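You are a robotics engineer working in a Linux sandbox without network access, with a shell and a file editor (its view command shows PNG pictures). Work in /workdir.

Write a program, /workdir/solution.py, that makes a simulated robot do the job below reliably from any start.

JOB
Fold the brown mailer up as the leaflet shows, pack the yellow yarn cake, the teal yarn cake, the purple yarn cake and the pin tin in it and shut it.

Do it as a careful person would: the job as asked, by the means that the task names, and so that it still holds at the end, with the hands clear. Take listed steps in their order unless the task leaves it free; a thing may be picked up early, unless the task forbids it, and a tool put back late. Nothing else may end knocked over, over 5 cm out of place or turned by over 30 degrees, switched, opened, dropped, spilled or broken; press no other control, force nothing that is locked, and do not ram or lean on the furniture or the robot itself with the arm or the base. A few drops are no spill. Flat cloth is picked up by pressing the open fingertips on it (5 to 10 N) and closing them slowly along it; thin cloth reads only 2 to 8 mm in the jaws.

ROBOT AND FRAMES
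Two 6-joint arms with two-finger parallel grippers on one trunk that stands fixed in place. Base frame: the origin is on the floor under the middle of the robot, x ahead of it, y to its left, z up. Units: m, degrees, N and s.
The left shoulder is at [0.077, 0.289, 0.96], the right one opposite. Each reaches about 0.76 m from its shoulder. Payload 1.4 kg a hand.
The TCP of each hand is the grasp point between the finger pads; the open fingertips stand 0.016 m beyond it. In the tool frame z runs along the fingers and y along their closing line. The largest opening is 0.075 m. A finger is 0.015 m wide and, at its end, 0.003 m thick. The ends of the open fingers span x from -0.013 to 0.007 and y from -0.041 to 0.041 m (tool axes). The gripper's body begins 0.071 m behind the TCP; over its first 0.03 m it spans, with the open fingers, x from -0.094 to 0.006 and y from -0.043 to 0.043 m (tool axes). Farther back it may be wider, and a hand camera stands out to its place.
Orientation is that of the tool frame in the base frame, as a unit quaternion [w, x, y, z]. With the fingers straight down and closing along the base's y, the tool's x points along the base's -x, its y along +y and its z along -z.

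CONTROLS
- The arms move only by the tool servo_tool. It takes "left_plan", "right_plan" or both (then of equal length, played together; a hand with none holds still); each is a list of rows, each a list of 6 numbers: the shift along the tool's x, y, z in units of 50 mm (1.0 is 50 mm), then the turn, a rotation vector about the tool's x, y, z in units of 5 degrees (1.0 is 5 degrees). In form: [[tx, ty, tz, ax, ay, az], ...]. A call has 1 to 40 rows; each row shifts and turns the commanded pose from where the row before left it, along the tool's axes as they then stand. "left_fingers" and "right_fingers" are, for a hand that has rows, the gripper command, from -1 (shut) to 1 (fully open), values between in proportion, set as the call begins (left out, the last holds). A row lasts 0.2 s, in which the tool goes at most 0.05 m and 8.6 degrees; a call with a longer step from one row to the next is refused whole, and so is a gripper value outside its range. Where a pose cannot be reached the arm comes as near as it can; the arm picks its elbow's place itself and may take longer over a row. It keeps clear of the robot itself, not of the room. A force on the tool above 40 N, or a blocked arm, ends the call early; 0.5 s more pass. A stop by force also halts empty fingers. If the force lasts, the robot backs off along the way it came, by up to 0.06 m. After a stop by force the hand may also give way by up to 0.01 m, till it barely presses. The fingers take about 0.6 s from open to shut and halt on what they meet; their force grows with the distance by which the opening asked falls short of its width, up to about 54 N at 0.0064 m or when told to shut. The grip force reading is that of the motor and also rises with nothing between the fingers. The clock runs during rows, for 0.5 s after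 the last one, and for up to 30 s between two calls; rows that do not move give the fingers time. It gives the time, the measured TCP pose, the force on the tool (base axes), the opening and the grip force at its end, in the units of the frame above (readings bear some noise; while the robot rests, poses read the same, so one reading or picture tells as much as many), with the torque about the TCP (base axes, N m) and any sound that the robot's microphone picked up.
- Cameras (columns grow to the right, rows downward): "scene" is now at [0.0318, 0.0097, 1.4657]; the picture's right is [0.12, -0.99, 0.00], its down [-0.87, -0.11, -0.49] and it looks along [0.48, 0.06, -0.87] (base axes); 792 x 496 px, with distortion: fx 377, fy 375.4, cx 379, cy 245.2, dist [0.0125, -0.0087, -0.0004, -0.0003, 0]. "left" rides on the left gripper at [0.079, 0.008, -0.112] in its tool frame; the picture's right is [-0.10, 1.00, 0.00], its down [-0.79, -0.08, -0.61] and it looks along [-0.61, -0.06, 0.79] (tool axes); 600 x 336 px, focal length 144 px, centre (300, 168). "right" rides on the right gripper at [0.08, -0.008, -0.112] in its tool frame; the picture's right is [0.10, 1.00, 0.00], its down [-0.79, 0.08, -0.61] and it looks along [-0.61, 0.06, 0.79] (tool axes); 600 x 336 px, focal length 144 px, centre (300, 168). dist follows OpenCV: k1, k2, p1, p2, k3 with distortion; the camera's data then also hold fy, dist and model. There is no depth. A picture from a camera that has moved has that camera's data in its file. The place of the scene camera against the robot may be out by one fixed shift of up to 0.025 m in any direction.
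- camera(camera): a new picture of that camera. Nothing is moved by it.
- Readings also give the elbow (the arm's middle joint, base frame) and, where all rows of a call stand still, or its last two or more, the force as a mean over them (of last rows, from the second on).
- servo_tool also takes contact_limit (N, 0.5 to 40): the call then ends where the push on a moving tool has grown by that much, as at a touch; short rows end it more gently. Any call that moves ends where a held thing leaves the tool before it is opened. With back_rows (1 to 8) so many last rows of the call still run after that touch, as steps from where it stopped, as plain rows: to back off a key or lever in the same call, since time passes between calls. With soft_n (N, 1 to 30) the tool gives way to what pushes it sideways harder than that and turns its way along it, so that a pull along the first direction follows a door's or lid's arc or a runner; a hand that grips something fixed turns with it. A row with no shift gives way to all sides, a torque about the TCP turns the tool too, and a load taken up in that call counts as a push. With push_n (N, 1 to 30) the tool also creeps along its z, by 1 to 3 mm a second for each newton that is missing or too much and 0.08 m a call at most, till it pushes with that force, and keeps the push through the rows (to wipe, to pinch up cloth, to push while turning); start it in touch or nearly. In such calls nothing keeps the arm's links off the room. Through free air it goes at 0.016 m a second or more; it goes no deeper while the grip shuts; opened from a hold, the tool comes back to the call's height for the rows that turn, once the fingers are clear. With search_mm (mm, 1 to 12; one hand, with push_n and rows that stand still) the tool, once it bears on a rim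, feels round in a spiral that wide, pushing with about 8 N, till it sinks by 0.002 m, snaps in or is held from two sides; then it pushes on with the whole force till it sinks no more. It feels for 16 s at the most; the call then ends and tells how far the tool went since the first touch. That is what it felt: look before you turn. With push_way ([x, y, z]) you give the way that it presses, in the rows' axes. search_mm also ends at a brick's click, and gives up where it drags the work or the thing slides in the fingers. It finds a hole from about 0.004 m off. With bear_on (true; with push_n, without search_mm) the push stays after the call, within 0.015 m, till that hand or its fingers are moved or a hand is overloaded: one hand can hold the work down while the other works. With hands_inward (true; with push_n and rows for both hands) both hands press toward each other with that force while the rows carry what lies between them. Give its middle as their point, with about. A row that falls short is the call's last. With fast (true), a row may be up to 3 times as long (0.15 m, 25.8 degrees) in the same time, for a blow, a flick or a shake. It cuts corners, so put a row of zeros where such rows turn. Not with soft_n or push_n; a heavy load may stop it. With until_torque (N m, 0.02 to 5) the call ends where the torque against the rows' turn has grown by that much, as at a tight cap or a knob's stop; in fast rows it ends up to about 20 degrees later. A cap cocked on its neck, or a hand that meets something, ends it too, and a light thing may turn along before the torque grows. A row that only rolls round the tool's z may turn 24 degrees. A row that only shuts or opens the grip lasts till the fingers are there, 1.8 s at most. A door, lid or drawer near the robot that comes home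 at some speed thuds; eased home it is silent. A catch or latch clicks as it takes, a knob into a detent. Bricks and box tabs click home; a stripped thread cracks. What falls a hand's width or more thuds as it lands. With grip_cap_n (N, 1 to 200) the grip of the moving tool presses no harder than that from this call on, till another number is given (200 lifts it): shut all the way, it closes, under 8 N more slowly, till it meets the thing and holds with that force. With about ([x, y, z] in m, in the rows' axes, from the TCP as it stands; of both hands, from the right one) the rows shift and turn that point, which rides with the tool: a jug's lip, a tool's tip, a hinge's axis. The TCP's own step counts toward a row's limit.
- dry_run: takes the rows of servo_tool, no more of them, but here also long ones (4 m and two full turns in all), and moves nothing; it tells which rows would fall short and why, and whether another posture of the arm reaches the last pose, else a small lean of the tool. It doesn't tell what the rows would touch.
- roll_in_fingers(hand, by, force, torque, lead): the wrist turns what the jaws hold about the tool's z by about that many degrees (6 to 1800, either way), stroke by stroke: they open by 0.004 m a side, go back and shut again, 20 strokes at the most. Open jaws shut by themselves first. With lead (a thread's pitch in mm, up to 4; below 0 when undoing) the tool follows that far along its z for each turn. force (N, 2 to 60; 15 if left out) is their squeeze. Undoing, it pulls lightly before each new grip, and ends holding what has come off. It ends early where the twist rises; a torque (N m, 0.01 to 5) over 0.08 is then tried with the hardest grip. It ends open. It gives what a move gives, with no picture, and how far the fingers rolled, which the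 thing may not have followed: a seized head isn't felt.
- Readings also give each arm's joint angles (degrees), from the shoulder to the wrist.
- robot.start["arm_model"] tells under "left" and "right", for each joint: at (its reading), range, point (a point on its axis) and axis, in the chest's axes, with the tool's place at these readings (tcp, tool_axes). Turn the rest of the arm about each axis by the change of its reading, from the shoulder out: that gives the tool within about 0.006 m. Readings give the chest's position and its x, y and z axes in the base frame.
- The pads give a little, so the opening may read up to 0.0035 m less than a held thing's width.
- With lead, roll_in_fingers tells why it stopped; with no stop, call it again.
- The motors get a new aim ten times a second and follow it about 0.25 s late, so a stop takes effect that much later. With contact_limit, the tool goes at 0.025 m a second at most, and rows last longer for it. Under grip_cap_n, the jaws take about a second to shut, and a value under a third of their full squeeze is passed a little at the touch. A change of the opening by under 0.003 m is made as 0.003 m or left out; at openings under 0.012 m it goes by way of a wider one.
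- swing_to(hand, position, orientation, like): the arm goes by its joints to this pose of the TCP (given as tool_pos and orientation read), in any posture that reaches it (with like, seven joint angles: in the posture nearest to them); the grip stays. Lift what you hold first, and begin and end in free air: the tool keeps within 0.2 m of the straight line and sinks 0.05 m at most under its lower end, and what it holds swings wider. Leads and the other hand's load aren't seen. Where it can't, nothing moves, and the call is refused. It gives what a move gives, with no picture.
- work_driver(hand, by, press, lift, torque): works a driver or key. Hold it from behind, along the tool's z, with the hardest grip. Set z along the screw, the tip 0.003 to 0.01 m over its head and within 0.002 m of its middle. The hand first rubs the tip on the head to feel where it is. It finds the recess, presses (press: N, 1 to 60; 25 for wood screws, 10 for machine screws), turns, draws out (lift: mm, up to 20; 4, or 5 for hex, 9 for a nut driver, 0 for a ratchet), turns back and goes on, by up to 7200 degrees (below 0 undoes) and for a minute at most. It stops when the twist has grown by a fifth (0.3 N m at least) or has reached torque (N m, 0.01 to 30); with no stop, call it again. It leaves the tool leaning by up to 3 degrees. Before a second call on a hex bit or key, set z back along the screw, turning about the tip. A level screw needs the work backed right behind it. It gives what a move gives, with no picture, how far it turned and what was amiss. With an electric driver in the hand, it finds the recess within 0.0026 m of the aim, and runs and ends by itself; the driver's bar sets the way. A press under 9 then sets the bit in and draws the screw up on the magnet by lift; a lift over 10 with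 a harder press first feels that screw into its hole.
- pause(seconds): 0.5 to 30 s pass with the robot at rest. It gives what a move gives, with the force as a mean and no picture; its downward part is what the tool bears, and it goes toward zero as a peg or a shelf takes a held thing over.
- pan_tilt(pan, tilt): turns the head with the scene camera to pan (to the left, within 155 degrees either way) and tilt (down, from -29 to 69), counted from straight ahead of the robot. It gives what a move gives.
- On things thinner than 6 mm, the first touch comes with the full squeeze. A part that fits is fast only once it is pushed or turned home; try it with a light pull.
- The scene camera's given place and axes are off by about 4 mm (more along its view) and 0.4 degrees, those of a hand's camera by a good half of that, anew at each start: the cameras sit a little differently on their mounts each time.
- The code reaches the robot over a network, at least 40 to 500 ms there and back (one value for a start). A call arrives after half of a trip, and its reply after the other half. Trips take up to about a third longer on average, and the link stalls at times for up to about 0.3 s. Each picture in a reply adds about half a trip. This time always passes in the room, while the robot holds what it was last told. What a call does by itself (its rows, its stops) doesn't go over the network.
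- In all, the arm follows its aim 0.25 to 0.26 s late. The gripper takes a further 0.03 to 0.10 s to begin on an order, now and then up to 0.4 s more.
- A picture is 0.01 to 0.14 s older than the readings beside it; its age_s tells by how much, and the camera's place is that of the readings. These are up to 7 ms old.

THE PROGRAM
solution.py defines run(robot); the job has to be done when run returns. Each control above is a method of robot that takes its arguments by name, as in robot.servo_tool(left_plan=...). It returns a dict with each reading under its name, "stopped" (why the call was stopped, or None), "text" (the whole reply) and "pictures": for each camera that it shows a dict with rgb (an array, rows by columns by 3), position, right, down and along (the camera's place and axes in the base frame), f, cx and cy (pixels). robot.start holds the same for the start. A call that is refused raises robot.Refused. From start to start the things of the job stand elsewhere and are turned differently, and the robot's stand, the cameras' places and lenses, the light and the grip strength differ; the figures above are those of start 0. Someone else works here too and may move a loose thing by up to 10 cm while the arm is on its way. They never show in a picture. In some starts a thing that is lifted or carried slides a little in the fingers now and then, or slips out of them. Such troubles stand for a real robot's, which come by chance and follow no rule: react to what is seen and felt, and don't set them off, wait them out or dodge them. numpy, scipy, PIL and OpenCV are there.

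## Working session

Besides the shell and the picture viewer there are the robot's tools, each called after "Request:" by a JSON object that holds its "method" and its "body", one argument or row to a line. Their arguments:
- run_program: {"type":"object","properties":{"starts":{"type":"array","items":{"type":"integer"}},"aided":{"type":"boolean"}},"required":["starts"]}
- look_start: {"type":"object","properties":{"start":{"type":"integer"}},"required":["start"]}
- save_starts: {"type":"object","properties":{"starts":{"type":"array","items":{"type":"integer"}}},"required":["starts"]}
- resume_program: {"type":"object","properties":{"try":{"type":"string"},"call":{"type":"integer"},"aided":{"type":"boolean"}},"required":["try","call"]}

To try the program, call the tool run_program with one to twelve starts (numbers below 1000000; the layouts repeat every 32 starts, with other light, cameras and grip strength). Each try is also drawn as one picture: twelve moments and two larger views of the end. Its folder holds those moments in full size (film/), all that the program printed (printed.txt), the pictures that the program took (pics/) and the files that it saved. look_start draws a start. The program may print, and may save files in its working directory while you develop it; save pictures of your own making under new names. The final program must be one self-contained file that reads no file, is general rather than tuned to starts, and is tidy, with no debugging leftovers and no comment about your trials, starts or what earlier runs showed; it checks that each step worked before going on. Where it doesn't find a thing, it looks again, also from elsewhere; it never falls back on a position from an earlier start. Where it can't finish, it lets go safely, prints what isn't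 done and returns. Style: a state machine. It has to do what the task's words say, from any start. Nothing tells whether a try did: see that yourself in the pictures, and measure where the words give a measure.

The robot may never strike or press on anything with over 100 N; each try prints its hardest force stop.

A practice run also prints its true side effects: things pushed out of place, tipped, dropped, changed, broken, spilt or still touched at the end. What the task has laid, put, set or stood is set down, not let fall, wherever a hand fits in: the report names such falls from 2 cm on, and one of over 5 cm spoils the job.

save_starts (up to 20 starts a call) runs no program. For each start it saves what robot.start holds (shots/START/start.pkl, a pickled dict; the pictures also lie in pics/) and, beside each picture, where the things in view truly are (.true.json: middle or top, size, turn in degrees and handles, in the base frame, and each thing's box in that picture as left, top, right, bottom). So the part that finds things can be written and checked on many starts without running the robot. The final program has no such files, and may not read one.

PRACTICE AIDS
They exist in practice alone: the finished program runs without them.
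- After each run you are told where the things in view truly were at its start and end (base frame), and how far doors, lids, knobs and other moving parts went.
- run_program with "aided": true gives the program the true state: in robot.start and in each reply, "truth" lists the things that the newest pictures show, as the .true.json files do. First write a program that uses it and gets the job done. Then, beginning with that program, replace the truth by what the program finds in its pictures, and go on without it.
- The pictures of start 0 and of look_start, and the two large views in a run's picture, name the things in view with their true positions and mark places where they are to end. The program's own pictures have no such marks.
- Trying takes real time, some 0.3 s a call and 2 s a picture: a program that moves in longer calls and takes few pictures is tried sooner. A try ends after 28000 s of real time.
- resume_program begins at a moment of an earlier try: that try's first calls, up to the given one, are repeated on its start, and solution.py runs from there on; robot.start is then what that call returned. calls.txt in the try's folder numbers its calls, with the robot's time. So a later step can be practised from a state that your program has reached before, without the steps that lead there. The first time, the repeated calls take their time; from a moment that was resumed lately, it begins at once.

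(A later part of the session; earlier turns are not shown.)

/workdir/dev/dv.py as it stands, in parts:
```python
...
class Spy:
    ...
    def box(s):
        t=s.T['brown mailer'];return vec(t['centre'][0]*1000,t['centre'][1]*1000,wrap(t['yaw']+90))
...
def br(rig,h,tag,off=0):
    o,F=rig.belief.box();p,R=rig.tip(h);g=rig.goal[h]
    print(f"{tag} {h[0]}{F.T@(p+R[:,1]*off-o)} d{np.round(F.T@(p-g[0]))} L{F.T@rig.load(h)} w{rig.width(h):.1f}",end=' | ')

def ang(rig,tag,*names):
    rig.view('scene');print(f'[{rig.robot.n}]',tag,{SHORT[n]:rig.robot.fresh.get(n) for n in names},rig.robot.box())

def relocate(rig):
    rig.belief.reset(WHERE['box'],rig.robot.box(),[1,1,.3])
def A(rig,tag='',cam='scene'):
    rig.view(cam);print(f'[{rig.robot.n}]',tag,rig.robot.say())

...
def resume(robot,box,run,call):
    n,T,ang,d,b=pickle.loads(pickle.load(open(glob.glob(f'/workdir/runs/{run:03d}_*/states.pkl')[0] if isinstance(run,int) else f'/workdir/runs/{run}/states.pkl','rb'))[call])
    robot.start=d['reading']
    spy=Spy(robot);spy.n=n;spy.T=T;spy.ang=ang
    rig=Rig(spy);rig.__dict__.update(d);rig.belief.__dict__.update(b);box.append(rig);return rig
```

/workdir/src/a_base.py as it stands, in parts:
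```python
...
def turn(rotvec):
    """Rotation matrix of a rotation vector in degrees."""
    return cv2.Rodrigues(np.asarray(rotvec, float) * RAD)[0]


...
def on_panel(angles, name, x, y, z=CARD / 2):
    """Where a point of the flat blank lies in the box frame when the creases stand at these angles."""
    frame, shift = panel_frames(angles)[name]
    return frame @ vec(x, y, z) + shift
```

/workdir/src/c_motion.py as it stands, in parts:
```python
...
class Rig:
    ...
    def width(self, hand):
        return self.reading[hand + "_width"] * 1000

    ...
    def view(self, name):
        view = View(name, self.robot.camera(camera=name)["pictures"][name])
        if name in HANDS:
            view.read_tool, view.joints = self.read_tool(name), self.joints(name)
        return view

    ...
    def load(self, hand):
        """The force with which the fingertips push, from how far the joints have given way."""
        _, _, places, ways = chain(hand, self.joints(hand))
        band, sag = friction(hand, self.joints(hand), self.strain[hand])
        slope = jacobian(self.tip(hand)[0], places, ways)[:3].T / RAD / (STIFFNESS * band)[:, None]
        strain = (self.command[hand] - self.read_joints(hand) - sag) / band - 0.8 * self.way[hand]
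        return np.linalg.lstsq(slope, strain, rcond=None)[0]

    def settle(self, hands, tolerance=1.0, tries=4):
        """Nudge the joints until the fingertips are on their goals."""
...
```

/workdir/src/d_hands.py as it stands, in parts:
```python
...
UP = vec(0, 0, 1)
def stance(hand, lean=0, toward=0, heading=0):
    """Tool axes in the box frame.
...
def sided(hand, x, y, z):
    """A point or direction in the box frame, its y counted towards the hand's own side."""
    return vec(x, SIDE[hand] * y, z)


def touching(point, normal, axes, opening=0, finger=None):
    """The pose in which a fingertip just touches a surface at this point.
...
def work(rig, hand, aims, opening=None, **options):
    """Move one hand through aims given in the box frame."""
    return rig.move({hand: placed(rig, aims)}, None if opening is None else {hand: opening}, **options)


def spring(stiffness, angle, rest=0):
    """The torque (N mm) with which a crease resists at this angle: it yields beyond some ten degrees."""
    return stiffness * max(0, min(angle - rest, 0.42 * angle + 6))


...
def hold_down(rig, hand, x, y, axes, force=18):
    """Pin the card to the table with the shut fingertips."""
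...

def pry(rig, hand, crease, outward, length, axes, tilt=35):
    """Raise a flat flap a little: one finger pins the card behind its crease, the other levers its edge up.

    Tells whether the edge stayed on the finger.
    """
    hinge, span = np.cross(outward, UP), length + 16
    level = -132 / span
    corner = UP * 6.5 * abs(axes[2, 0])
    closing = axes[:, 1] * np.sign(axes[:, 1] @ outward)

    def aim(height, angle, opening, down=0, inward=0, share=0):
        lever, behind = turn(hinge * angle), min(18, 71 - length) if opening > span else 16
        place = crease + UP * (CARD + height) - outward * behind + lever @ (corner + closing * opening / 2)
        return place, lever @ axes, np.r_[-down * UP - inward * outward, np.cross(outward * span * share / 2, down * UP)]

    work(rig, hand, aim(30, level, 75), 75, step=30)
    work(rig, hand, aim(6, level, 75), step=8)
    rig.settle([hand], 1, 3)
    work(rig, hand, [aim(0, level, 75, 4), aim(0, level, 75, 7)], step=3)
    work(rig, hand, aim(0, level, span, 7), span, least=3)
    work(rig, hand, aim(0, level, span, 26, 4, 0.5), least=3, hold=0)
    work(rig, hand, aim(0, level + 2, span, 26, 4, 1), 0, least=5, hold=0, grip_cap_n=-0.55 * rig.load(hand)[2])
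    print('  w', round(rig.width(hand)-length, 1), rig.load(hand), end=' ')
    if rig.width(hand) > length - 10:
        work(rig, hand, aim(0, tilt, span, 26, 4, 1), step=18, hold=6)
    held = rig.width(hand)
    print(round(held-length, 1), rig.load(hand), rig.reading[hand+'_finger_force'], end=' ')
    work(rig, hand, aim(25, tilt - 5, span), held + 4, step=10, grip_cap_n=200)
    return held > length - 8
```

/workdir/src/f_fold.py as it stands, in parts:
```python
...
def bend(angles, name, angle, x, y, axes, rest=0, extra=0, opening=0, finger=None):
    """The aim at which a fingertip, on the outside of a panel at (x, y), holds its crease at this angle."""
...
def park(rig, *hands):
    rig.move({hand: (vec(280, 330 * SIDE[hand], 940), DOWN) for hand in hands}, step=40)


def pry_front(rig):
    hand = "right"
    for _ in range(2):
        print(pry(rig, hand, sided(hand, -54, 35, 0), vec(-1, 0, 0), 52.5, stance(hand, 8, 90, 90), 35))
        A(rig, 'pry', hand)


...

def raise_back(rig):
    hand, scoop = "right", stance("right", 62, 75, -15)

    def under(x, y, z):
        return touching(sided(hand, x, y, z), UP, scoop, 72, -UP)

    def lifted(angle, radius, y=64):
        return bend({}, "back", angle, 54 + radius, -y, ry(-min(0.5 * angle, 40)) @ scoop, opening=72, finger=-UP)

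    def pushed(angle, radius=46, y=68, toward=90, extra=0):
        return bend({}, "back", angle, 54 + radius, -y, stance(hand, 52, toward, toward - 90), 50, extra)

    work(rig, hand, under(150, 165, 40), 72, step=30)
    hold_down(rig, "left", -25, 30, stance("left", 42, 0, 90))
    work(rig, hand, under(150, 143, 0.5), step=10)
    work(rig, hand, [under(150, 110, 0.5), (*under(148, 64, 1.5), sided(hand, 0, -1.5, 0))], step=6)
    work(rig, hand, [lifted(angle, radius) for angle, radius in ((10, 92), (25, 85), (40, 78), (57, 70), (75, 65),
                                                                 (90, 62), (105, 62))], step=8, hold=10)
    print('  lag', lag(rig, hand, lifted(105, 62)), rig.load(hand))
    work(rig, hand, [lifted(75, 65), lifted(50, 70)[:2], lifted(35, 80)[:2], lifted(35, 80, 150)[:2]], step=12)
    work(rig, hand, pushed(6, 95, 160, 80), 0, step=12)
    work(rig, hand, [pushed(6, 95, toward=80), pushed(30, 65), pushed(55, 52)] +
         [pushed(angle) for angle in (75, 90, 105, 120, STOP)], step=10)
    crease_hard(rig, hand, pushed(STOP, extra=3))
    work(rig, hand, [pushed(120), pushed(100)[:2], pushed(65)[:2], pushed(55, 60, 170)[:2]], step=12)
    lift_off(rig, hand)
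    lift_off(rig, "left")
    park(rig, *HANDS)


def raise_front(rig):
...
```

Request:
{"method": "resume_program", "body": {
  "try": "048_start12",
  "call": 136,
  "aided": true
}}

```text
start 12: the program ran to its end; ended at 427 s after 60 calls; force stops 0; side effects: none; picture: runs/050_start12/film.png
truly, at the start (base frame, m): brown mailer middle [0.384, -0.015, 0.721], turned -78.0 degrees; yellow yarn cake middle [0.503, -0.303, 0.734], turned 29.0 degrees; brown mailer inside top [0.388, -0.015, 0.723], turned -78.0 degrees; teal yarn cake middle [0.309, -0.266, 0.734], turned -35.0 degrees; purple yarn cake middle [0.41, 0.251, 0.734], turned -152.0 degrees; pin tin middle [0.492, 0.182, 0.73], turned 15.0 degrees; brown mailer right front ear middle [0.33, -0.147, 0.721], turned to -0.0 degrees (shut 90.0, open 0.0); brown mailer right wall top middle [0.415, -0.167, 0.721], turned to 0.0 degrees (shut 90.0, open 0.0); brown mailer right inner wall middle [0.421, -0.196, 0.721], turned to 0.0 degrees (shut 90.0, open 0.0); brown mailer right outer wall middle [0.409, -0.138, 0.721], turned to -0.0 degrees (shut 90.0, open 0.0); brown mailer right back ear middle [0.485, -0.116, 0.721], turned to 0.0 degrees (shut 90.0, open 0.0); brown mailer front wall middle [0.305, -0.031, 0.721], turned to 0.0 degrees (shut 90.0, open 0.0); brown mailer back wall middle [0.463, 0.001, 0.721], turned to -0.0 degrees (shut 90.0, open 0.0); brown mailer right lid wing middle [0.562, -0.087, 0.721], turned to 0.0 degrees (shut 90.0, open 0.0); brown mailer lid middle [0.54, 0.016, 0.721], turned to -0.0 degrees (shut 90.0, open 0.0); brown mailer left front ear middle [0.283, 0.085, 0.721], turned to -0.0 degrees (shut 90.0, open 0.0)
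truly, at the end (base frame, m): brown mailer middle [0.426, -0.016, 0.721], turned -67.0 degrees; yellow yarn cake middle [0.47, -0.289, 0.734], turned 30.0 degrees; brown mailer inside top [0.43, -0.015, 0.723], turned -67.0 degrees; teal yarn cake middle [0.284, -0.328, 0.734], turned -35.0 degrees; purple yarn cake middle [0.301, 0.33, 0.734], turned -152.0 degrees; pin tin middle [0.401, 0.39, 0.73], turned 14.0 degrees; brown mailer left inner wall middle [0.354, 0.152, 0.728], turned to 14.4 degrees (shut 90.0, open 0.0); brown mailer right front ear middle [0.404, -0.155, 0.735], turned to 0.0 degrees (shut 90.0, open 0.0); brown mailer left wall top middle [0.365, 0.126, 0.722], turned to 0.6 degrees (shut 90.0, open 0.0); brown mailer left outer wall middle [0.377, 0.099, 0.722], turned to 0.1 degrees (shut 90.0, open 0.0); brown mailer left front ear middle [0.311, 0.063, 0.735], turned to 0.0 degrees (shut 90.0, open 0.0); brown mailer right inner wall middle [0.499, -0.185, 0.722], turned to -0.2 degrees (shut 90.0, open 0.0); brown mailer left back ear middle [0.453, 0.124, 0.722], turned to 0.1 degrees (shut 90.0, open 0.0); brown mailer right wall top middle [0.487, -0.158, 0.722], turned to 0.2 degrees (shut 90.0, open 0.0); brown mailer right outer wall middle [0.475, -0.131, 0.722], turned to 0.0 degrees (shut 90.0, open 0.0); brown mailer front wall middle [0.356, -0.046, 0.736], turned to 32.4 degrees (shut 90.0, open 0.0)
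truly, parts that move: brown mailer right front ear turns from 90 (shut) to 0 (open) degrees: -0 at the start, -0 to -0 on the way, 0 at the end; brown mailer right wall top turns from 90 (shut) to 0 (open) degrees: 0 at the start, 0 to 0.3 on the way, 0.2 at the end; brown mailer right inner wall turns from 90 (shut) to 0 (open) degrees: 0 at the start, -0.2 to 0 on the way, -0.2 at the end; brown mailer right outer wall turns from 90 (shut) to 0 (open) degrees: -0 at the start, -0 to 0.2 on the way, 0 at the end; brown mailer right back ear turns from 90 (shut) to 0 (open) degrees: 0 at the start, 0 to 0.1 on the way, 0 at the end; brown mailer front wall turns from 90 (shut) to 0 (open) degrees: 0 at the start, 0 to 62.4 on the way, 32.4 at the end; brown mailer back wall turns from 90 (shut) to 0 (open) degrees: -0 at the start, -0 to -0 on the way, 0 at the end; brown mailer right lid wing turns from 90 (shut) to 0 (open) degrees: 0 at the start, -0.1 to 0.1 on the way, -0 at the end
  w 0.3 [  0.3   0.5 -13. ] -43.8 [ -1.3  -0.9 -11.4] 13.2 False
  w -4.2 [ -0.1  -0.2 -23.3] -50.4 [  0.6  -0.7 -18.8] 20.2 False
  w 3.8 [ -0.1   0.5 -23.5] 1.4 [ -0.5  -0.  -19.6] 11.1 True
[167] flaps box[400. -30.   0.] z2 t0 Lr:1 Li:14
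  lag -16.443906857288866 [0.3 0.8 0.2]
  lag -40.7 [-0.2  0.9 -1.1]
[183] back box[408. -21.  13.] z2 t0 front:30 Lr:1 Li:14
  lag -0.1 [ 5.   1.2 -3.2]
[196] front up box[426. -16.  23.] z1 t0 front:32 Lr:1 Li:14
END call 196
```

```bash
cd /workdir; cat > solution.py <<'E'
exec(open('/workdir/dev/dv.py').read())
def st(rig,hand,tag,crease,outward,name):
    rig.view(hand);b=rig.robot.box();p,R=rig.tip(hand);F=rz(b[2]);p=F.T@(p-vec(b[0],b[1],720));R=F.T@R
    c=R[:,1]*np.sign(R[:,1]@outward);w=rig.width(hand);low=R[:,0]*6.5*-np.sign(R[2,0])
    pin,out=p-c*w/2+low-crease,p+c*w/2+low-crease
    print(f'  {tag}: pin {pin@outward:.1f} z{pin[2]:.1f} out {out@outward:.1f} z{out[2]:.1f} along {p@np.cross(outward,UP):.0f} w{w:.1f} L{F.T@rig.load(hand)} gf{rig.reading[hand+"_finger_force"]} ang {rig.robot.fresh.get(name)} box{b}')
def trial(rig,hand,name,crease,outward,length,axes,capk,d,H,N=26,tilt=9):
    hinge, span = np.cross(outward, UP), length + d
    level=-132/span
    corner = UP * 6.5 * abs(axes[2, 0]);closing = axes[:, 1] * np.sign(axes[:, 1] @ outward)
    def aim(height, angle, opening, down=0, inward=0, share=0):
        lever, behind = turn(hinge * angle), min(d+2,75-length-4) if opening > span else d
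        place = crease + UP * (CARD + height) - outward * behind + lever @ (corner + closing * opening / 2)
        return place, lever @ axes, np.r_[-down * UP - inward * outward, np.cross(outward * span * share / 2, down * UP)]
    S=lambda t:st(rig,hand,t,crease,outward,name)
    wide=min(75,span+8)
    work(rig, hand, aim(30, level, wide), wide, step=30)
    work(rig, hand, aim(6, level, wide), step=8)
    rig.settle([hand], 1, 3);S('near')
    work(rig, hand, [aim(0, level, wide, 4), aim(0, level, wide, 7)], step=3);S('land')
    work(rig, hand, aim(0, level, span, 7), span, least=3);S('span')
    work(rig, hand, aim(0, level, span, N, H, 0.5), least=3, hold=0);S('press')
    work(rig, hand, aim(0, level + 2, span, N, H, 1), 0, least=5, hold=0, grip_cap_n=-capk*rig.load(hand)[2]);S('shut')
    work(rig, hand, aim(0, tilt, span, N, H, 1), step=18, hold=0);S('tilt')
    work(rig, hand, aim(25, 5, span), 70, step=10, grip_cap_n=200)
    rig.view('scene');relocate(rig)
@dev
def run(robot,box):
    rig=resume(robot,box,48,136);h='right'
    for v in((.55,16,4),(.55,16,2,13),(.55,16,0,13)):
        print(v);trial(rig,h,'right wing',sided(h,165,87.2,0),sided(h,0,1,0),43.8,stance(h,30),*v)
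E
```

```text
(no output)
```

Request:
{"method": "resume_program", "body": {
  "try": "048_start12",
  "call": 136,
  "aided": true
}}

```text
start 12: the program ran to its end; ended at 322 s after 51 calls; force stops 0; side effects: none; picture: runs/051_start12/film.png
truly, at the start (base frame, m): brown mailer middle [0.384, -0.015, 0.721], turned -78.0 degrees; yellow yarn cake middle [0.503, -0.303, 0.734], turned 29.0 degrees; brown mailer inside top [0.388, -0.015, 0.723], turned -78.0 degrees; teal yarn cake middle [0.309, -0.266, 0.734], turned -35.0 degrees; purple yarn cake middle [0.41, 0.251, 0.734], turned -152.0 degrees; pin tin middle [0.492, 0.182, 0.73], turned 15.0 degrees; brown mailer right front ear middle [0.33, -0.147, 0.721], turned to -0.0 degrees (shut 90.0, open 0.0); brown mailer right wall top middle [0.415, -0.167, 0.721], turned to 0.0 degrees (shut 90.0, open 0.0); brown mailer right inner wall middle [0.421, -0.196, 0.721], turned to 0.0 degrees (shut 90.0, open 0.0); brown mailer right outer wall middle [0.409, -0.138, 0.721], turned to -0.0 degrees (shut 90.0, open 0.0); brown mailer right back ear middle [0.485, -0.116, 0.721], turned to 0.0 degrees (shut 90.0, open 0.0); brown mailer front wall middle [0.305, -0.031, 0.721], turned to 0.0 degrees (shut 90.0, open 0.0); brown mailer back wall middle [0.463, 0.001, 0.721], turned to -0.0 degrees (shut 90.0, open 0.0); brown mailer right lid wing middle [0.562, -0.087, 0.721], turned to 0.0 degrees (shut 90.0, open 0.0); brown mailer lid middle [0.54, 0.016, 0.721], turned to -0.0 degrees (shut 90.0, open 0.0); brown mailer left front ear middle [0.283, 0.085, 0.721], turned to -0.0 degrees (shut 90.0, open 0.0)
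truly, at the end (base frame, m): brown mailer middle [0.404, -0.022, 0.722], turned -87.0 degrees; yellow yarn cake middle [0.47, -0.289, 0.734], turned 30.0 degrees; brown mailer inside top [0.408, -0.022, 0.723], turned -87.0 degrees; teal yarn cake middle [0.284, -0.328, 0.734], turned -35.0 degrees; purple yarn cake middle [0.301, 0.33, 0.734], turned -152.0 degrees; pin tin middle [0.401, 0.39, 0.73], turned 14.0 degrees; brown mailer right lid wing middle [0.569, -0.12, 0.722], turned to 1.6 degrees (shut 90.0, open 0.0); brown mailer right back ear middle [0.488, -0.136, 0.722], turned to 0.1 degrees (shut 90.0, open 0.0); brown mailer lid middle [0.563, -0.014, 0.721], turned to 0.0 degrees (shut 90.0, open 0.0); brown mailer tuck flap middle [0.638, -0.011, 0.722], turned to 0.1 degrees (shut 90.0, open 0.0); brown mailer back wall middle [0.484, -0.018, 0.722], turned to -0.0 degrees (shut 90.0, open 0.0); brown mailer right outer wall middle [0.41, -0.147, 0.722], turned to 0.0 degrees (shut 90.0, open 0.0); brown mailer right wall top middle [0.411, -0.176, 0.722], turned to 0.1 degrees (shut 90.0, open 0.0); brown mailer right inner wall middle [0.412, -0.206, 0.722], turned to -0.0 degrees (shut 90.0, open 0.0); brown mailer left lid wing middle [0.559, 0.092, 0.722], turned to 0.0 degrees (shut 90.0, open 0.0); brown mailer left back ear middle [0.477, 0.1, 0.722], turned to 0.1 degrees (shut 90.0, open 0.0)
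truly, parts that move: brown mailer right front ear turns from 90 (shut) to 0 (open) degrees: -0 at the start, -0 to -0 on the way, 0 at the end; brown mailer right wall top turns from 90 (shut) to 0 (open) degrees: 0 at the start, 0 to 0.1 on the way, 0.1 at the end; brown mailer right inner wall turns from 90 (shut) to 0 (open) degrees: 0 at the start, 0 to 0 on the way, -0 at the end; brown mailer right outer wall turns from 90 (shut) to 0 (open) degrees: -0 at the start, -0 to 0.2 on the way, 0 at the end; brown mailer right back ear turns from 90 (shut) to 0 (open) degrees: 0 at the start, 0 to 0.1 on the way, 0.1 at the end; brown mailer front wall turns from 90 (shut) to 0 (open) degrees: 0 at the start, 0 to 30.8 on the way, 30.8 at the end; brown mailer back wall turns from 90 (shut) to 0 (open) degrees: -0 at the start, -0 to -0 on the way, -0 at the end; brown mailer right lid wing turns from 90 (shut) to 0 (open) degrees: 0 at the start, 0 to 14.5 on the way, 1.6 at the end
(0.55, 16, 4)
  near: pin -17.7 z8.3 out 50.2 z5.8 along -165 w67.9 L[-0.1 -0.1  0.4] gf0.1 ang 0.0 box[406. -20.   3.]
  land: pin -16.6 z-1.0 out 51.2 z-3.2 along -158 w67.9 L[ 0.4  0.1 -7.3] gf0.1 ang 0.0 box[406. -20.   3.]
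  span: pin -15.1 z-0.7 out 44.6 z-3.0 along -158 w59.8 L[ 0.7  0.  -6.9] gf0.5 ang 0.0 box[406. -21.   3.]
  press: pin -16.0 z-2.9 out 43.7 z-5.2 along -156 w59.8 L[  0.5   1.3 -13.3] gf0.1 ang 0.0 box[406. -21.   3.]
  shut: pin -15.1 z-2.6 out 42.6 z-2.2 along -156 w57.7 L[  0.4   0.4 -12.8] gf6.5 ang 3.6 box[406. -21.   3.]
  tilt: pin -13.3 z-2.5 out 32.6 z5.4 along -156 w46.5 L[ -0.2   0.2 -12.5] gf0.0 ang 0.1 box[406. -22.   3.]
(0.55, 16, 2, 13)
  near: pin -18.2 z8.5 out 48.6 z6.0 along -165 w66.8 L[-0.5 -0.1  1.1] gf0.0 ang 0.1 box[405. -20.   3.]
  land: pin -18.0 z-0.9 out 48.8 z-3.1 along -160 w66.8 L[ 0.6  0.1 -7.9] gf0.0 ang 0.1 box[405. -20.   3.]
  span: pin -17.4 z-0.3 out 42.7 z-2.8 along -160 w60.2 L[ 0.1 -0.2 -6.2] gf1.6 ang 0.0 box[405. -21.   3.]
  press: pin -17.8 z-2.6 out 42.4 z-5.0 along -158 w60.2 L[ -0.1   1.1 -12.6] gf1.9 ang 0.0 box[405. -21.   3.]
  shut: pin -8.2 z-2.4 out 41.8 z-1.6 along -157 w50.0 L[  0.2   0.6 -12.7] gf6.2 ang 4.1 box[405. -19.   3.]
  tilt: pin -9.1 z-2.2 out 39.9 z6.0 along -158 w49.7 L[  0.    0.4 -12.1] gf5.0 ang 14.5 box[405. -19.   3.]
(0.55, 16, 0, 13)
  near: pin -17.4 z8.5 out 49.0 z5.7 along -165 w66.5 L[-0.7 -0.5  1. ] gf0.0 ang 0.4 box[404. -19.   3.]
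  land: pin -14.1 z-0.8 out 52.4 z-2.8 along -158 w66.5 L[ 0.7  0.2 -7.7] gf0.3 ang 0.4 box[404. -19.   3.]
  span: pin -13.4 z-0.9 out 46.1 z-3.1 along -158 w59.5 L[ 1.2  0.1 -7.6] gf0.1 ang 0.4 box[404. -19.   3.]
  press: pin -12.6 z-3.1 out 46.9 z-5.0 along -156 w59.5 L[  0.7  -0.6 -13.1] gf0.1 ang 0.4 box[404. -19.   3.]
  shut: pin -10.7 z-3.0 out 43.2 z-2.4 along -156 w53.9 L[ -0.   -1.2 -11.2] gf5.1 ang 3.0 box[404. -20.   3.]
  tilt: pin -8.9 z-2.5 out 25.3 z3.2 along -156 w34.7 L[ -0.2  -1.9 -11.6] gf0.2 ang 1.6 box[404. -22.   3.]
END call 187
```

```bash
cd /workdir; cat > solution.py <<'E'
exec(open('/workdir/dev/dv.py').read())
def st(rig,hand,tag,crease,outward,name):
    rig.view(hand);b=rig.robot.box();p,R=rig.tip(hand);F=rz(b[2]);p=F.T@(p-vec(b[0],b[1],720));R=F.T@R
    c=R[:,1]*np.sign(R[:,1]@outward);w=rig.width(hand);low=R[:,0]*6.5*-np.sign(R[2,0])
    pin,out=p-c*w/2+low-crease,p+c*w/2+low-crease
    print(f'{tag} {pin@outward:.1f}/{out@outward:.1f} dz{out[2]-pin[2]:.1f} H{-(F.T@rig.load(hand))@outward:.1f} g{rig.reading[hand+"_finger_force"]} a{rig.robot.fresh.get(name)}',end=' | ')
def trial(rig,hand,name,crease,outward,length,axes,cap,d,H,rows,N=13,tilt=6):
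    hinge, span = np.cross(outward, UP), length + d
    level=-132/span
    corner = UP * 6.5 * abs(axes[2, 0]);closing = axes[:, 1] * np.sign(axes[:, 1] @ outward)
    def aim(height, angle, opening, down=0, inward=0, share=0):
        lever, behind = turn(hinge * angle), min(d+2,75-length-4) if opening > span else d
        place = crease + UP * (CARD + height) - outward * behind + lever @ (corner + closing * opening / 2)
        return place, lever @ axes, np.r_[-down * UP - inward * outward, np.cross(outward * span * share / 2, down * UP)]
    S=lambda t:st(rig,hand,t,crease,outward,name)
    wide=min(75,span+8)
    work(rig, hand, aim(6, level, wide),wide, step=20)
    rig.settle([hand], 1, 3)
    work(rig, hand, [aim(0, level, wide, 4), aim(0, level, wide, 7)], step=3)
    work(rig, hand, aim(0, level, span, N, H, 0.6), 0,least=4, hold=6,grip_cap_n=cap);S('shut')
    work(rig, hand, aim(0, level + 2, span, N, H, 1), least=3, hold=0);S('up')
    work(rig, hand, aim(0, tilt, span, N, H, 1), least=rows, hold=0);S('tilt');print()
    work(rig, hand, aim(15, 0, span), wide, step=10, grip_cap_n=200)
    rig.view('scene');relocate(rig)
@dev
def run(robot,box):
    rig=resume(robot,box,48,136);h='right'
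    work(rig,h,(vec(165,-100,50),stance(h,30)),70,step=30)
    for v in[(c,14,H,r) for c in(3,5) for H in(1,3) for r in(2,6)]+[(8,14,4,4),(8,14,5,4)]:
        print(v,end=' ');trial(rig,h,'right wing',sided(h,168,87.2,0),sided(h,0,1,0),43.8,stance(h,30),*v)
E
```

```text
(no output)
```

Request:
{"method": "resume_program", "body": {
  "try": "048_start12",
  "call": 136,
  "aided": true
}}

```text
start 12: the program ran to its end; ended at 423 s after 123 calls; force stops 0; side effects: none; picture: runs/052_start12/film.png
truly, at the start (base frame, m): brown mailer middle [0.384, -0.015, 0.721], turned -78.0 degrees; yellow yarn cake middle [0.503, -0.303, 0.734], turned 29.0 degrees; brown mailer inside top [0.388, -0.015, 0.723], turned -78.0 degrees; teal yarn cake middle [0.309, -0.266, 0.734], turned -35.0 degrees; purple yarn cake middle [0.41, 0.251, 0.734], turned -152.0 degrees; pin tin middle [0.492, 0.182, 0.73], turned 15.0 degrees; brown mailer right front ear middle [0.33, -0.147, 0.721], turned to -0.0 degrees (shut 90.0, open 0.0); brown mailer right wall top middle [0.415, -0.167, 0.721], turned to 0.0 degrees (shut 90.0, open 0.0); brown mailer right inner wall middle [0.421, -0.196, 0.721], turned to 0.0 degrees (shut 90.0, open 0.0); brown mailer right outer wall middle [0.409, -0.138, 0.721], turned to -0.0 degrees (shut 90.0, open 0.0); brown mailer right back ear middle [0.485, -0.116, 0.721], turned to 0.0 degrees (shut 90.0, open 0.0); brown mailer front wall middle [0.305, -0.031, 0.721], turned to 0.0 degrees (shut 90.0, open 0.0); brown mailer back wall middle [0.463, 0.001, 0.721], turned to -0.0 degrees (shut 90.0, open 0.0); brown mailer right lid wing middle [0.562, -0.087, 0.721], turned to 0.0 degrees (shut 90.0, open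 0.0); brown mailer lid middle [0.54, 0.016, 0.721], turned to -0.0 degrees (shut 90.0, open 0.0); brown mailer left front ear middle [0.283, 0.085, 0.721], turned to -0.0 degrees (shut 90.0, open 0.0)
truly, at the end (base frame, m): brown mailer middle [0.395, -0.015, 0.722], turned -89.0 degrees; yellow yarn cake middle [0.47, -0.289, 0.734], turned 30.0 degrees; brown mailer inside top [0.399, -0.015, 0.723], turned -89.0 degrees; teal yarn cake middle [0.284, -0.328, 0.734], turned -35.0 degrees; purple yarn cake middle [0.301, 0.33, 0.734], turned -152.0 degrees; pin tin middle [0.401, 0.39, 0.73], turned 14.0 degrees; brown mailer right lid wing middle [0.559, -0.118, 0.722], turned to 0.1 degrees (shut 90.0, open 0.0); brown mailer right back ear middle [0.478, -0.132, 0.722], turned to 0.2 degrees (shut 90.0, open 0.0); brown mailer lid middle [0.555, -0.011, 0.721], turned to 0.0 degrees (shut 90.0, open 0.0); brown mailer tuck flap middle [0.63, -0.009, 0.722], turned to 0.1 degrees (shut 90.0, open 0.0); brown mailer back wall middle [0.476, -0.013, 0.722], turned to -0.0 degrees (shut 90.0, open 0.0); brown mailer right outer wall middle [0.399, -0.14, 0.722], turned to 0.0 degrees (shut 90.0, open 0.0); brown mailer right wall top middle [0.399, -0.17, 0.722], turned to 0.0 degrees (shut 90.0, open 0.0); brown mailer right inner wall middle [0.4, -0.2, 0.722], turned to -0.0 degrees (shut 90.0, open 0.0); brown mailer left lid wing middle [0.553, 0.095, 0.722], turned to 0.0 degrees (shut 90.0, open 0.0); brown mailer left back ear middle [0.472, 0.105, 0.722], turned to 0.1 degrees (shut 90.0, open 0.0)
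truly, parts that move: brown mailer right front ear turns from 90 (shut) to 0 (open) degrees: -0 at the start, -0 to -0 on the way, 0 at the end; brown mailer right wall top turns from 90 (shut) to 0 (open) degrees: 0 at the start, 0 to 0.1 on the way, 0 at the end; brown mailer right inner wall turns from 90 (shut) to 0 (open) degrees: 0 at the start, 0 to 0 on the way, -0 at the end; brown mailer right outer wall turns from 90 (shut) to 0 (open) degrees: -0 at the start, -0 to 0.2 on the way, 0 at the end; brown mailer right back ear turns from 90 (shut) to 0 (open) degrees: 0 at the start, 0 to 0.2 on the way, 0.2 at the end; brown mailer front wall turns from 90 (shut) to 0 (open) degrees: 0 at the start, 0 to 30.8 on the way, 30.8 at the end; brown mailer back wall turns from 90 (shut) to 0 (open) degrees: -0 at the start, -0 to -0 on the way, -0 at the end; brown mailer right lid wing turns from 90 (shut) to 0 (open) degrees: 0 at the start, 0 to 11.9 on the way, 0.1 at the end
(3, 14, 1, 2) shut -9.0/43.1 dz-1.6 H0.3 g7.5 a1.5 | up -6.6/42.7 dz0.6 H-0.2 g7.4 a3.8 | tilt -7.4/41.2 dz5.8 H-0.4 g5.6 a11.2 | 
(3, 14, 1, 6) shut -13.0/44.0 dz-2.0 H0.0 g5.2 a0.1 | up -12.8/44.2 dz-0.1 H-0.7 g4.9 a2.9 | tilt -13.3/43.1 dz5.9 H-0.7 g2.7 a11.3 | 
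(3, 14, 3, 2) shut -12.0/39.4 dz-1.8 H2.3 g10.9 a1.1 | up -5.0/39.1 dz0.5 H1.7 g6.4 a4.5 | tilt -5.2/38.2 dz5.2 H1.6 g5.3 a11.1 | 
(3, 14, 3, 6) shut -15.0/45.2 dz-2.4 H2.0 g1.5 a0.1 | up -14.3/42.4 dz0.3 H1.4 g2.6 a3.9 | tilt -8.9/36.9 dz5.5 H1.3 g0.0 a0.0 | 
(5, 14, 1, 2) shut -11.5/43.8 dz-2.0 H0.0 g6.1 a0.2 | up -11.5/43.3 dz0.5 H-0.4 g5.5 a3.7 | tilt -12.4/42.2 dz6.0 H-0.6 g4.0 a11.4 | 
(5, 14, 1, 6) shut -14.1/41.8 dz-1.9 H0.1 g7.0 a0.3 | up -13.6/42.0 dz0.5 H-0.4 g6.4 a3.8 | tilt -13.9/41.3 dz6.4 H-0.4 g5.1 a11.8 | 
(5, 14, 3, 2) shut -12.4/40.7 dz-2.3 H2.0 g9.3 a0.1 | up -12.2/40.6 dz0.5 H1.5 g8.9 a4.0 | tilt -13.0/39.5 dz5.5 H1.1 g6.8 a11.1 | 
(5, 14, 3, 6) shut -15.5/40.8 dz-2.4 H2.0 g7.2 a0.1 | up -13.0/42.6 dz0.2 H1.2 g4.0 a3.7 | tilt -11.2/41.2 dz5.9 H1.3 g7.1 a11.4 | 
(8, 14, 4, 4) shut -16.6/39.7 dz-2.4 H3.1 g7.0 a0.1 | up -16.8/39.4 dz-0.1 H2.1 g6.7 a3.5 | tilt -11.4/41.1 dz6.0 H2.3 g3.8 a10.8 | 
(8, 14, 5, 4) shut -17.4/38.5 dz-2.6 H4.0 g8.9 a0.1 | up -17.3/38.3 dz0.2 H3.3 g8.1 a4.1 | tilt -17.9/37.1 dz5.9 H3.0 g5.9 a11.9 | 
END call 259
```

```bash
cd /workdir; python - <<'E'
s=open('src/d_hands.py').read()
i=s.index('def pry(')
s=s[:i]+'''def pry(rig, hand, crease, outward, length, axes, tilt=30):
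    """Raise a flat flap a little: one finger pins the card behind its crease, the other levers its edge up.

    Tells whether the edge stayed on the finger.
    """
    hinge, span = np.cross(outward, UP), length + 14
    level, wide = -132 / span, min(75, span + 8)
    corner = UP * 6.5 * abs(axes[2, 0])
    closing = axes[:, 1] * np.sign(axes[:, 1] @ outward)

    def aim(height, angle, opening, down=0, inward=0, share=0):
        lever, behind = turn(hinge * angle), 16 if opening > span else 14
        place = crease + UP * (CARD + height) - outward * behind + lever @ (corner + closing * opening / 2)
        return place, lever @ axes, np.r_[-down * UP - inward * outward, np.cross(outward * span * share / 2, down * UP)]

    work(rig, hand, aim(30, level, wide), wide, step=30)
    work(rig, hand, aim(6, level, wide), step=8)
    rig.settle([hand], 1, 3)
    work(rig, hand, [aim(0, level, wide, 4), aim(0, level, wide, 7)], step=3)
    press = 22 if length > 45 else 13
    work(rig, hand, aim(0, level, span, press, 2.5, 0.6), 0, least=4, hold=6, grip_cap_n=1 + 0.3 * press)
    print('  w', round(rig.width(hand)-length, 1), rig.load(hand), end=' ')
    if rig.width(hand) > length - 3:
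        work(rig, hand, aim(0, level + 2, span, press, 2.5, 1), least=3, hold=0)
        work(rig, hand, aim(0, tilt, span, press, 2.5, 1), step=10, hold=6)
    held = rig.width(hand)
    print(round(held-length, 1), rig.load(hand), rig.reading[hand+'_finger_force'], end=' ')
    work(rig, hand, aim(25, tilt - 5, span), held + 4, step=10, grip_cap_n=200)
    return held > length - 8
'''
open('src/d_hands.py','w').write(s)
s=open('src/f_fold.py').read()
i=s.index('def pry_front');j=s.index('def raise_back')
s=s[:i]+'''def pry_flap(rig, name, least):
    hand = "left" if name.startswith("left") else "right"
    crease, outward, length, axes = {
        "front": ((-54, 35, 0), (-1, 0, 0), 52.5, stance(hand, 8, 90, 90)),
        "wing": ((168, 87.2, 0), (0, 1, 0), 43.8, stance(hand, 30)),
        "inner": ((0, 158.1, 0), (0, 1, 0), 50.4, stance(hand))}[name.split()[-1]]
    for _ in range(4):
        print(pry(rig, hand, sided(hand, *crease), sided(hand, *outward), length, axes), end=' ')
        A(rig, name, hand);rig.view('scene');relocate(rig)
        if rig.robot.ang[name] > least:
            return


def pry_flaps(rig):
    for name, least in (("front", 14), ("right wing", 9), ("right inner", 9), ("left inner", 9)):
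        pry_flap(rig, name, least)
        if "inner" in name:
            park(rig, name.split()[0])


'''+s[j:]
open('src/f_fold.py','w').write(s)
E
cat > solution.py <<'E'
exec(open('/workdir/dev/dv.py').read())
@dev
def run(robot,box):
    rig=resume(robot,box,34,113)
    pry_flaps(rig);A(rig,'flaps');relocate(rig)
    raise_back(rig);A(rig,'back');relocate(rig)
    raise_front(rig);A(rig,'front up');relocate(rig)
E
```

```text
(no output)
```

Request:
{"method": "resume_program", "body": {
  "try": "034_start12",
  "call": 113,
  "aided": true
}}

```text
start 12: the program ran to its end; ended at 487 s after 122 calls; force stops 0; side effects: none; picture: runs/053_start12/film.png
truly, at the start (base frame, m): brown mailer middle [0.384, -0.015, 0.721], turned -78.0 degrees; yellow yarn cake middle [0.503, -0.303, 0.734], turned 29.0 degrees; brown mailer inside top [0.388, -0.015, 0.723], turned -78.0 degrees; teal yarn cake middle [0.309, -0.266, 0.734], turned -35.0 degrees; purple yarn cake middle [0.41, 0.251, 0.734], turned -152.0 degrees; pin tin middle [0.492, 0.182, 0.73], turned 15.0 degrees; brown mailer right front ear middle [0.33, -0.147, 0.721], turned to -0.0 degrees (shut 90.0, open 0.0); brown mailer right wall top middle [0.415, -0.167, 0.721], turned to 0.0 degrees (shut 90.0, open 0.0); brown mailer right inner wall middle [0.421, -0.196, 0.721], turned to 0.0 degrees (shut 90.0, open 0.0); brown mailer right outer wall middle [0.409, -0.138, 0.721], turned to -0.0 degrees (shut 90.0, open 0.0); brown mailer right back ear middle [0.485, -0.116, 0.721], turned to 0.0 degrees (shut 90.0, open 0.0); brown mailer front wall middle [0.305, -0.031, 0.721], turned to 0.0 degrees (shut 90.0, open 0.0); brown mailer back wall middle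 [0.463, 0.001, 0.721], turned to -0.0 degrees (shut 90.0, open 0.0); brown mailer right lid wing middle [0.562, -0.087, 0.721], turned to 0.0 degrees (shut 90.0, open 0.0); brown mailer lid middle [0.54, 0.016, 0.721], turned to -0.0 degrees (shut 90.0, open 0.0); brown mailer left front ear middle [0.283, 0.085, 0.721], turned to -0.0 degrees (shut 90.0, open 0.0)
truly, at the end (base frame, m): brown mailer middle [0.41, -0.019, 0.721], turned -82.0 degrees; yellow yarn cake middle [0.47, -0.289, 0.734], turned 30.0 degrees; brown mailer inside top [0.413, -0.019, 0.723], turned -82.0 degrees; teal yarn cake middle [0.284, -0.328, 0.734], turned -35.0 degrees; purple yarn cake middle [0.301, 0.33, 0.734], turned -152.0 degrees; pin tin middle [0.401, 0.39, 0.73], turned 14.0 degrees; brown mailer left inner wall middle [0.383, 0.162, 0.727], turned to 12.5 degrees (shut 90.0, open 0.0); brown mailer right front ear middle [0.349, -0.148, 0.728], turned to 0.0 degrees (shut 90.0, open 0.0); brown mailer right inner wall middle [0.436, -0.2, 0.731], turned to 19.3 degrees (shut 90.0, open 0.0); brown mailer right wall top middle [0.432, -0.172, 0.722], turned to 2.1 degrees (shut 90.0, open 0.0); brown mailer left wall top middle [0.387, 0.134, 0.722], turned to 0.3 degrees (shut 90.0, open 0.0); brown mailer left lid wing middle [0.471, 0.097, 0.825], turned to 0.0 degrees (shut 90.0, open 0.0); brown mailer left front ear middle [0.315, 0.087, 0.728], turned to 0.0 degrees (shut 90.0, open 0.0); brown mailer right lid wing middle [0.497, -0.113, 0.826], turned to 14.2 degrees (shut 90.0, open 0.0); brown mailer right outer wall middle [0.428, -0.143, 0.722], turned to 0.0 degrees (shut 90.0, open 0.0); brown mailer left outer wall middle [0.391, 0.104, 0.722], turned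 to 0.1 degrees (shut 90.0, open 0.0)
truly, parts that move: brown mailer right front ear turns from 90 (shut) to 0 (open) degrees: -0 at the start, -0 to -0 on the way, 0 at the end; brown mailer right wall top turns from 90 (shut) to 0 (open) degrees: 0 at the start, 0 to 16.8 on the way, 2.1 at the end; brown mailer right inner wall turns from 90 (shut) to 0 (open) degrees: 0 at the start, 0 to 44.9 on the way, 19.3 at the end; brown mailer right outer wall turns from 90 (shut) to 0 (open) degrees: -0 at the start, -0.2 to 0.1 on the way, 0 at the end; brown mailer right back ear turns from 90 (shut) to 0 (open) degrees: 0 at the start, -7.9 to 0.1 on the way, -1 at the end; brown mailer front wall turns from 90 (shut) to 0 (open) degrees: 0 at the start, 0 to 37.7 on the way, 15.9 at the end; brown mailer back wall turns from 90 (shut) to 0 (open) degrees: -0 at the start, -0 to 138.5 on the way, 77.4 at the end; brown mailer right lid wing turns from 90 (shut) to 0 (open) degrees: 0 at the start, 0 to 30 on the way, 14.2 at the end
  w 11.9 [  0.4  -0.2 -19.4] -43.7 [ -1.4   0.1 -16.1] 0.0 False [123] front box[396. -21.   2.] z2 t0 front:2
  w 11.2 [  0.5  -0.2 -19.8] 3.1 [  0.5  -0.  -18.3] 4.8 True [133] front box[398. -21.   2.] z2 t0 front:16
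  w 9.4 [  0.1   1.5 -12.7] -24.6 [  0.3  -0.1 -11.4] 0.0 False [145] right wing box[397. -22.   2.] z2 t0 Rw:12
  w 14.4 [ -0.    0.7 -20.6] 7.3 [  0.1   0.4 -18.8] 5.5 True [157] right inner box[397. -21.   1.] z2 t0 front:16 Rr:2 Ri:5 Rw:12
  w 14.0 [ -0.1   0.7 -20.9] 3.5 [  0.1   0.7 -18.2] 5.3 True [166] right inner box[397. -19.   1.] z2 t0 front:16 Rr:3 Ri:9 Rw:12
  w 5.9 [ -0.    1.1 -20.9] -1.4 [ -0.    1.6 -17.4] 6.1 True [175] right inner box[397. -18.   1.] z2 t0 front:16 Rr:2 Ri:19 Rw:12
  w 14.0 [  0.   -0.5 -20.6] 4.5 [ -0.2  -0.3 -19. ] 5.9 True [188] left inner box[397. -20.   1.] z2 t0 front:16 Li:6 Ri:19
  w 14.0 [ -0.   -0.5 -20.4] 5.9 [ -0.1  -0.5 -18.9] 5.7 True [200] left inner box[397. -20.   1.] z2 t0 front:16 Li:12 Ri:19
[203] flaps box[397. -20.   1.] z2 t0 Li:12 Rr:2 Ri:19
  lag 12.57005839320817 [-3.2  3.2 -1.6]
  lag -2.4 [-5.9  0.3 -4.8]
[219] back box[398. -19.   2.] z1 t0 Li:12 Rr:2 Ri:19 Rbe:-1 Rw:14
  lag -4.7 [ 1.2  0.2 -1.6]
[235] front up box[410. -19.   8.] z1 t0 Li:12 Rr:2 Ri:19 Rw:14
END call 235
```

```bash
cd /workdir; cat > solution.py <<'E'
exec(open('/workdir/dev/dv.py').read())
@dev
def run(robot,box):
    rig=resume(robot,box,53,219);relocate(rig)
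    hand, forward = "right", vec(1, 0, 0)
    scoop = stance(hand, 36, 30, 90)
    def under(x, z):
        return touching(sided(hand, x, 62, z), UP, scoop, 24, -forward)
    def hooked(angle):
        edge = on_panel({"front": angle}, "front", -105, -62, 0)
        place = touching(edge + scoop[:, 2] * 12, np.zeros(3), scoop, 24, -forward)[0]
        return place, scoop, ry(angle + 25) @ UP * (0.7 + spring(STIFF["front"], angle) / 48)
    def pushed(angle, extra=0):
        return bend({}, "front", angle, -54 - 43, -62, scoop, extra=extra, opening=24, finger=-forward)
    hold_down(rig, "left", 9, 38, stance("left", 43, 90, 90), 20)
    br(rig,'left','hold');A(rig,'','right')
    work(rig, hand, under(-120, 30), 24, step=30)
    work(rig, hand, under(-112, 4), step=6)
    rig.settle([hand]);br(rig,hand,'under');A(rig,'','right');rig.view('left');rig.view('scene')
    for a in (18,30,45,60):
        work(rig,hand,hooked(a),step=6);br(rig,hand,a);A(rig,'','right');rig.view('scene')
    for a in (80,100):
        work(rig,hand,pushed(a),step=6);br(rig,hand,a);A(rig,'','right');rig.view('scene')
E
```

```text
(no output)
```

Request:
{"method": "resume_program", "body": {
  "try": "053_start12",
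  "call": 219,
  "aided": true
}}

```text
start 12: the program ran to its end; ended at 477 s after 30 calls; force stops 0; side effects: yarn box is still touched; picture: runs/054_start12/film.png
truly, at the start (base frame, m): brown mailer middle [0.384, -0.015, 0.721], turned -78.0 degrees; yellow yarn cake middle [0.503, -0.303, 0.734], turned 29.0 degrees; brown mailer inside top [0.388, -0.015, 0.723], turned -78.0 degrees; teal yarn cake middle [0.309, -0.266, 0.734], turned -35.0 degrees; purple yarn cake middle [0.41, 0.251, 0.734], turned -152.0 degrees; pin tin middle [0.492, 0.182, 0.73], turned 15.0 degrees; brown mailer right front ear middle [0.33, -0.147, 0.721], turned to -0.0 degrees (shut 90.0, open 0.0); brown mailer right wall top middle [0.415, -0.167, 0.721], turned to 0.0 degrees (shut 90.0, open 0.0); brown mailer right inner wall middle [0.421, -0.196, 0.721], turned to 0.0 degrees (shut 90.0, open 0.0); brown mailer right outer wall middle [0.409, -0.138, 0.721], turned to -0.0 degrees (shut 90.0, open 0.0); brown mailer right back ear middle [0.485, -0.116, 0.721], turned to 0.0 degrees (shut 90.0, open 0.0); brown mailer front wall middle [0.305, -0.031, 0.721], turned to 0.0 degrees (shut 90.0, open 0.0); brown mailer back wall middle [0.463, 0.001, 0.721], turned to -0.0 degrees (shut 90.0, open 0.0); brown mailer right lid wing middle [0.562, -0.087, 0.721], turned to 0.0 degrees (shut 90.0, open 0.0); brown mailer lid middle [0.54, 0.016, 0.721], turned to -0.0 degrees (shut 90.0, open 0.0); brown mailer left front ear middle [0.283, 0.085, 0.721], turned to -0.0 degrees (shut 90.0, open 0.0)
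truly, at the end (base frame, m): brown mailer middle [0.411, -0.019, 0.721], turned -80.0 degrees; yellow yarn cake middle [0.47, -0.289, 0.734], turned 30.0 degrees; brown mailer inside top [0.415, -0.019, 0.723], turned -80.0 degrees; teal yarn cake middle [0.284, -0.328, 0.734], turned -35.0 degrees; purple yarn cake middle [0.301, 0.33, 0.734], turned -152.0 degrees; pin tin middle [0.401, 0.39, 0.73], turned 14.0 degrees; brown mailer back wall middle [0.47, -0.009, 0.747], turned to 77.1 degrees (shut 90.0, open 0.0); brown mailer left outer wall middle [0.39, 0.104, 0.722], turned to 0.3 degrees (shut 90.0, open 0.0); brown mailer left back ear middle [0.45, 0.107, 0.746], turned to -1.0 degrees (shut 90.0, open 0.0); brown mailer front wall middle [0.333, -0.033, 0.729], turned to 17.0 degrees (shut 90.0, open 0.0); brown mailer right front ear middle [0.353, -0.149, 0.729], turned to -0.0 degrees (shut 90.0, open 0.0); brown mailer left wall top middle [0.385, 0.133, 0.722], turned to 0.3 degrees (shut 90.0, open 0.0); brown mailer left front ear middle [0.314, 0.084, 0.729], turned to -0.0 degrees (shut 90.0, open 0.0); brown mailer right outer wall middle [0.431, -0.143, 0.722], turned to 0.5 degrees (shut 90.0, open 0.0); brown mailer lid middle [0.488, -0.007, 0.824], turned to -0.3 degrees (shut 90.0, open 0.0); brown mailer left lid wing middle [0.47, 0.098, 0.825], turned to 0.0 degrees (shut 90.0, open 0.0)
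truly, parts that move: brown mailer right front ear turns from 90 (shut) to 0 (open) degrees: -0 at the start, -0 to -0 on the way, -0 at the end; brown mailer right wall top turns from 90 (shut) to 0 (open) degrees: 0 at the start, 0 to 16.8 on the way, 2 at the end; brown mailer right inner wall turns from 90 (shut) to 0 (open) degrees: 0 at the start, 0 to 44.9 on the way, 19.3 at the end; brown mailer right outer wall turns from 90 (shut) to 0 (open) degrees: -0 at the start, -0.2 to 0.5 on the way, 0.5 at the end; brown mailer right back ear turns from 90 (shut) to 0 (open) degrees: 0 at the start, -7.9 to 0.1 on the way, -1 at the end; brown mailer front wall turns from 90 (shut) to 0 (open) degrees: 0 at the start, 0 to 40.7 on the way, 17 at the end; brown mailer back wall turns from 90 (shut) to 0 (open) degrees: -0 at the start, -0 to 138.5 on the way, 77.1 at the end; brown mailer right lid wing turns from 90 (shut) to 0 (open) degrees: 0 at the start, 0 to 30 on the way, 14.2 at the end
hold l[ 5.2 39.3  1.3] d[-4.  1. -6.] L[ -0.7   1.9 -13.6] w0.0 | [223]  box[398. -19.   2.] z1 t0 front:16 back:79 lid:-1 Li:12 Lbe:-1 Rbe:-1
under r[-100.1  -63.9   13.4] d[ 0. -1. -0.] L[ 0.7  0.2 -1.5] w24.1 | [229]  box[398. -18.   2.] z1 t0 front:16 back:79 lid:-1 Lbe:-1
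18 r[-88.7 -58.8  11.8] d[-3.  1. -1.] L[ 3.6  0.2 -2.1] w24.1 | [233]  box[398. -18.   2.] z1 t0 front:18 back:79 lid:-1 Lbe:-1
30 r[-83.8 -58.8  23.6] d[-3.  1.  1.] L[ 4.1  0.3 -1.9] w24.1 | [236]  box[398. -18.   2.] z1 t0 front:31 back:79 lid:-1 Lbe:-1
45 r[-79.1 -62.9  29.9] d[-6. -3. -4.] L[ 4.8  0.7 -2.2] w24.1 | [239]  box[401. -19.   3.] z1 t0 front:34 back:78 lid:-1 Lbe:-1
60 r[-72.6 -66.8  33.5] d[-10.  -7.  -9.] L[3.2 0.2 1.6] w24.1 | [242]  box[404. -19.   6.] z2 t0 front:36 back:78 lid:-1 Lbe:-1
80 r[-63.4 -71.6  40.4] d[-10.  -9. -10.] L[3.  0.3 2.4] w24.1 | [245]  box[411. -19.  10.] z1 t0 front:17 back:77 Lbe:-1
100 r[-22.2 -57.4  63.2] d[16.  6. 12.] L[ 0.4 -0.3 -0.3] w24.1 | [248]  box[411. -19.  10.] z1 t0 front:17 back:77 Lbe:-1
END call 249
```

```bash
cd /workdir; ls runs/054_start12/pics | head -40; cat dev/mont.py; python dev/mont.py 54 3 0.8 right
```

```text
265_scene.json
265_scene.png
269_right.json
269_right.png
275_right.json
275_right.png
276_left.json
276_left.png
277_scene.json
277_scene.png
279_right.json
279_right.png
280_scene.json
280_scene.png
282_right.json
282_right.png
283_scene.json
283_scene.png
285_right.json
285_right.png
286_scene.json
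286_scene.png
288_right.json
288_right.png
289_scene.json
289_scene.png
291_right.json
291_right.png
292_scene.json
292_scene.png
294_right.json
294_right.png
295_scene.json
295_scene.png
import sys,glob,os
from PIL import Image, ImageDraw
# usage: mont.py run cols scale [crop l,t,r,b] names...
runs=sorted(glob.glob('/workdir/runs/*'),key=lambda p:int(os.path.basename(p).split('_')[0]))
run=runs[int(sys.argv[1])] if sys.argv[1].startswith('-') else glob.glob(f'/workdir/runs/{int(sys.argv[1]):03d}_*')[0]
cols=int(sys.argv[2]);sc=float(sys.argv[3]);names=sys.argv[4:];crop=None
if ',' in names[0]: crop=tuple(map(int,names[0].split(',')));names=names[1:]
fs=[]
for n in names:
    sl=slice(None)
    if ':' in n:
        n,*a=n.split(':'); sl=slice(*[int(x) if x else None for x in a])
    fs+=sorted(glob.glob(f'{run}/pics/*{n}*.png'),key=lambda p:int(os.path.basename(p).split('_')[0]))[sl]
ims=[]
for f in fs:
    im=Image.open(f).convert('RGB')
    if crop and ('scene' in f or not any('scene' in g for g in fs)): im=im.crop(crop)
    k=sc if not ims or 'scene' in f else ims[0].width/im.width;im=im.resize((int(im.width*k),int(im.height*k)),Image.LANCZOS); ImageDraw.Draw(im).text((3,3),os.path.basename(f)[:-4],fill=(255,0,0)); ims.append(im)
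w=max(i.width for i in ims);h=max(i.height for i in ims)
M=Image.new('RGB',(w*min(cols,len(ims)),h*((len(ims)+cols-1)//cols)))
for i,im in enumerate(ims): M.paste(im,(i%cols*w,i//cols*h))
M.save('/workdir/dev/m.png'); print(run,M.size,len(ims))
/workdir/runs/054_start12 (1440, 804) 8
```

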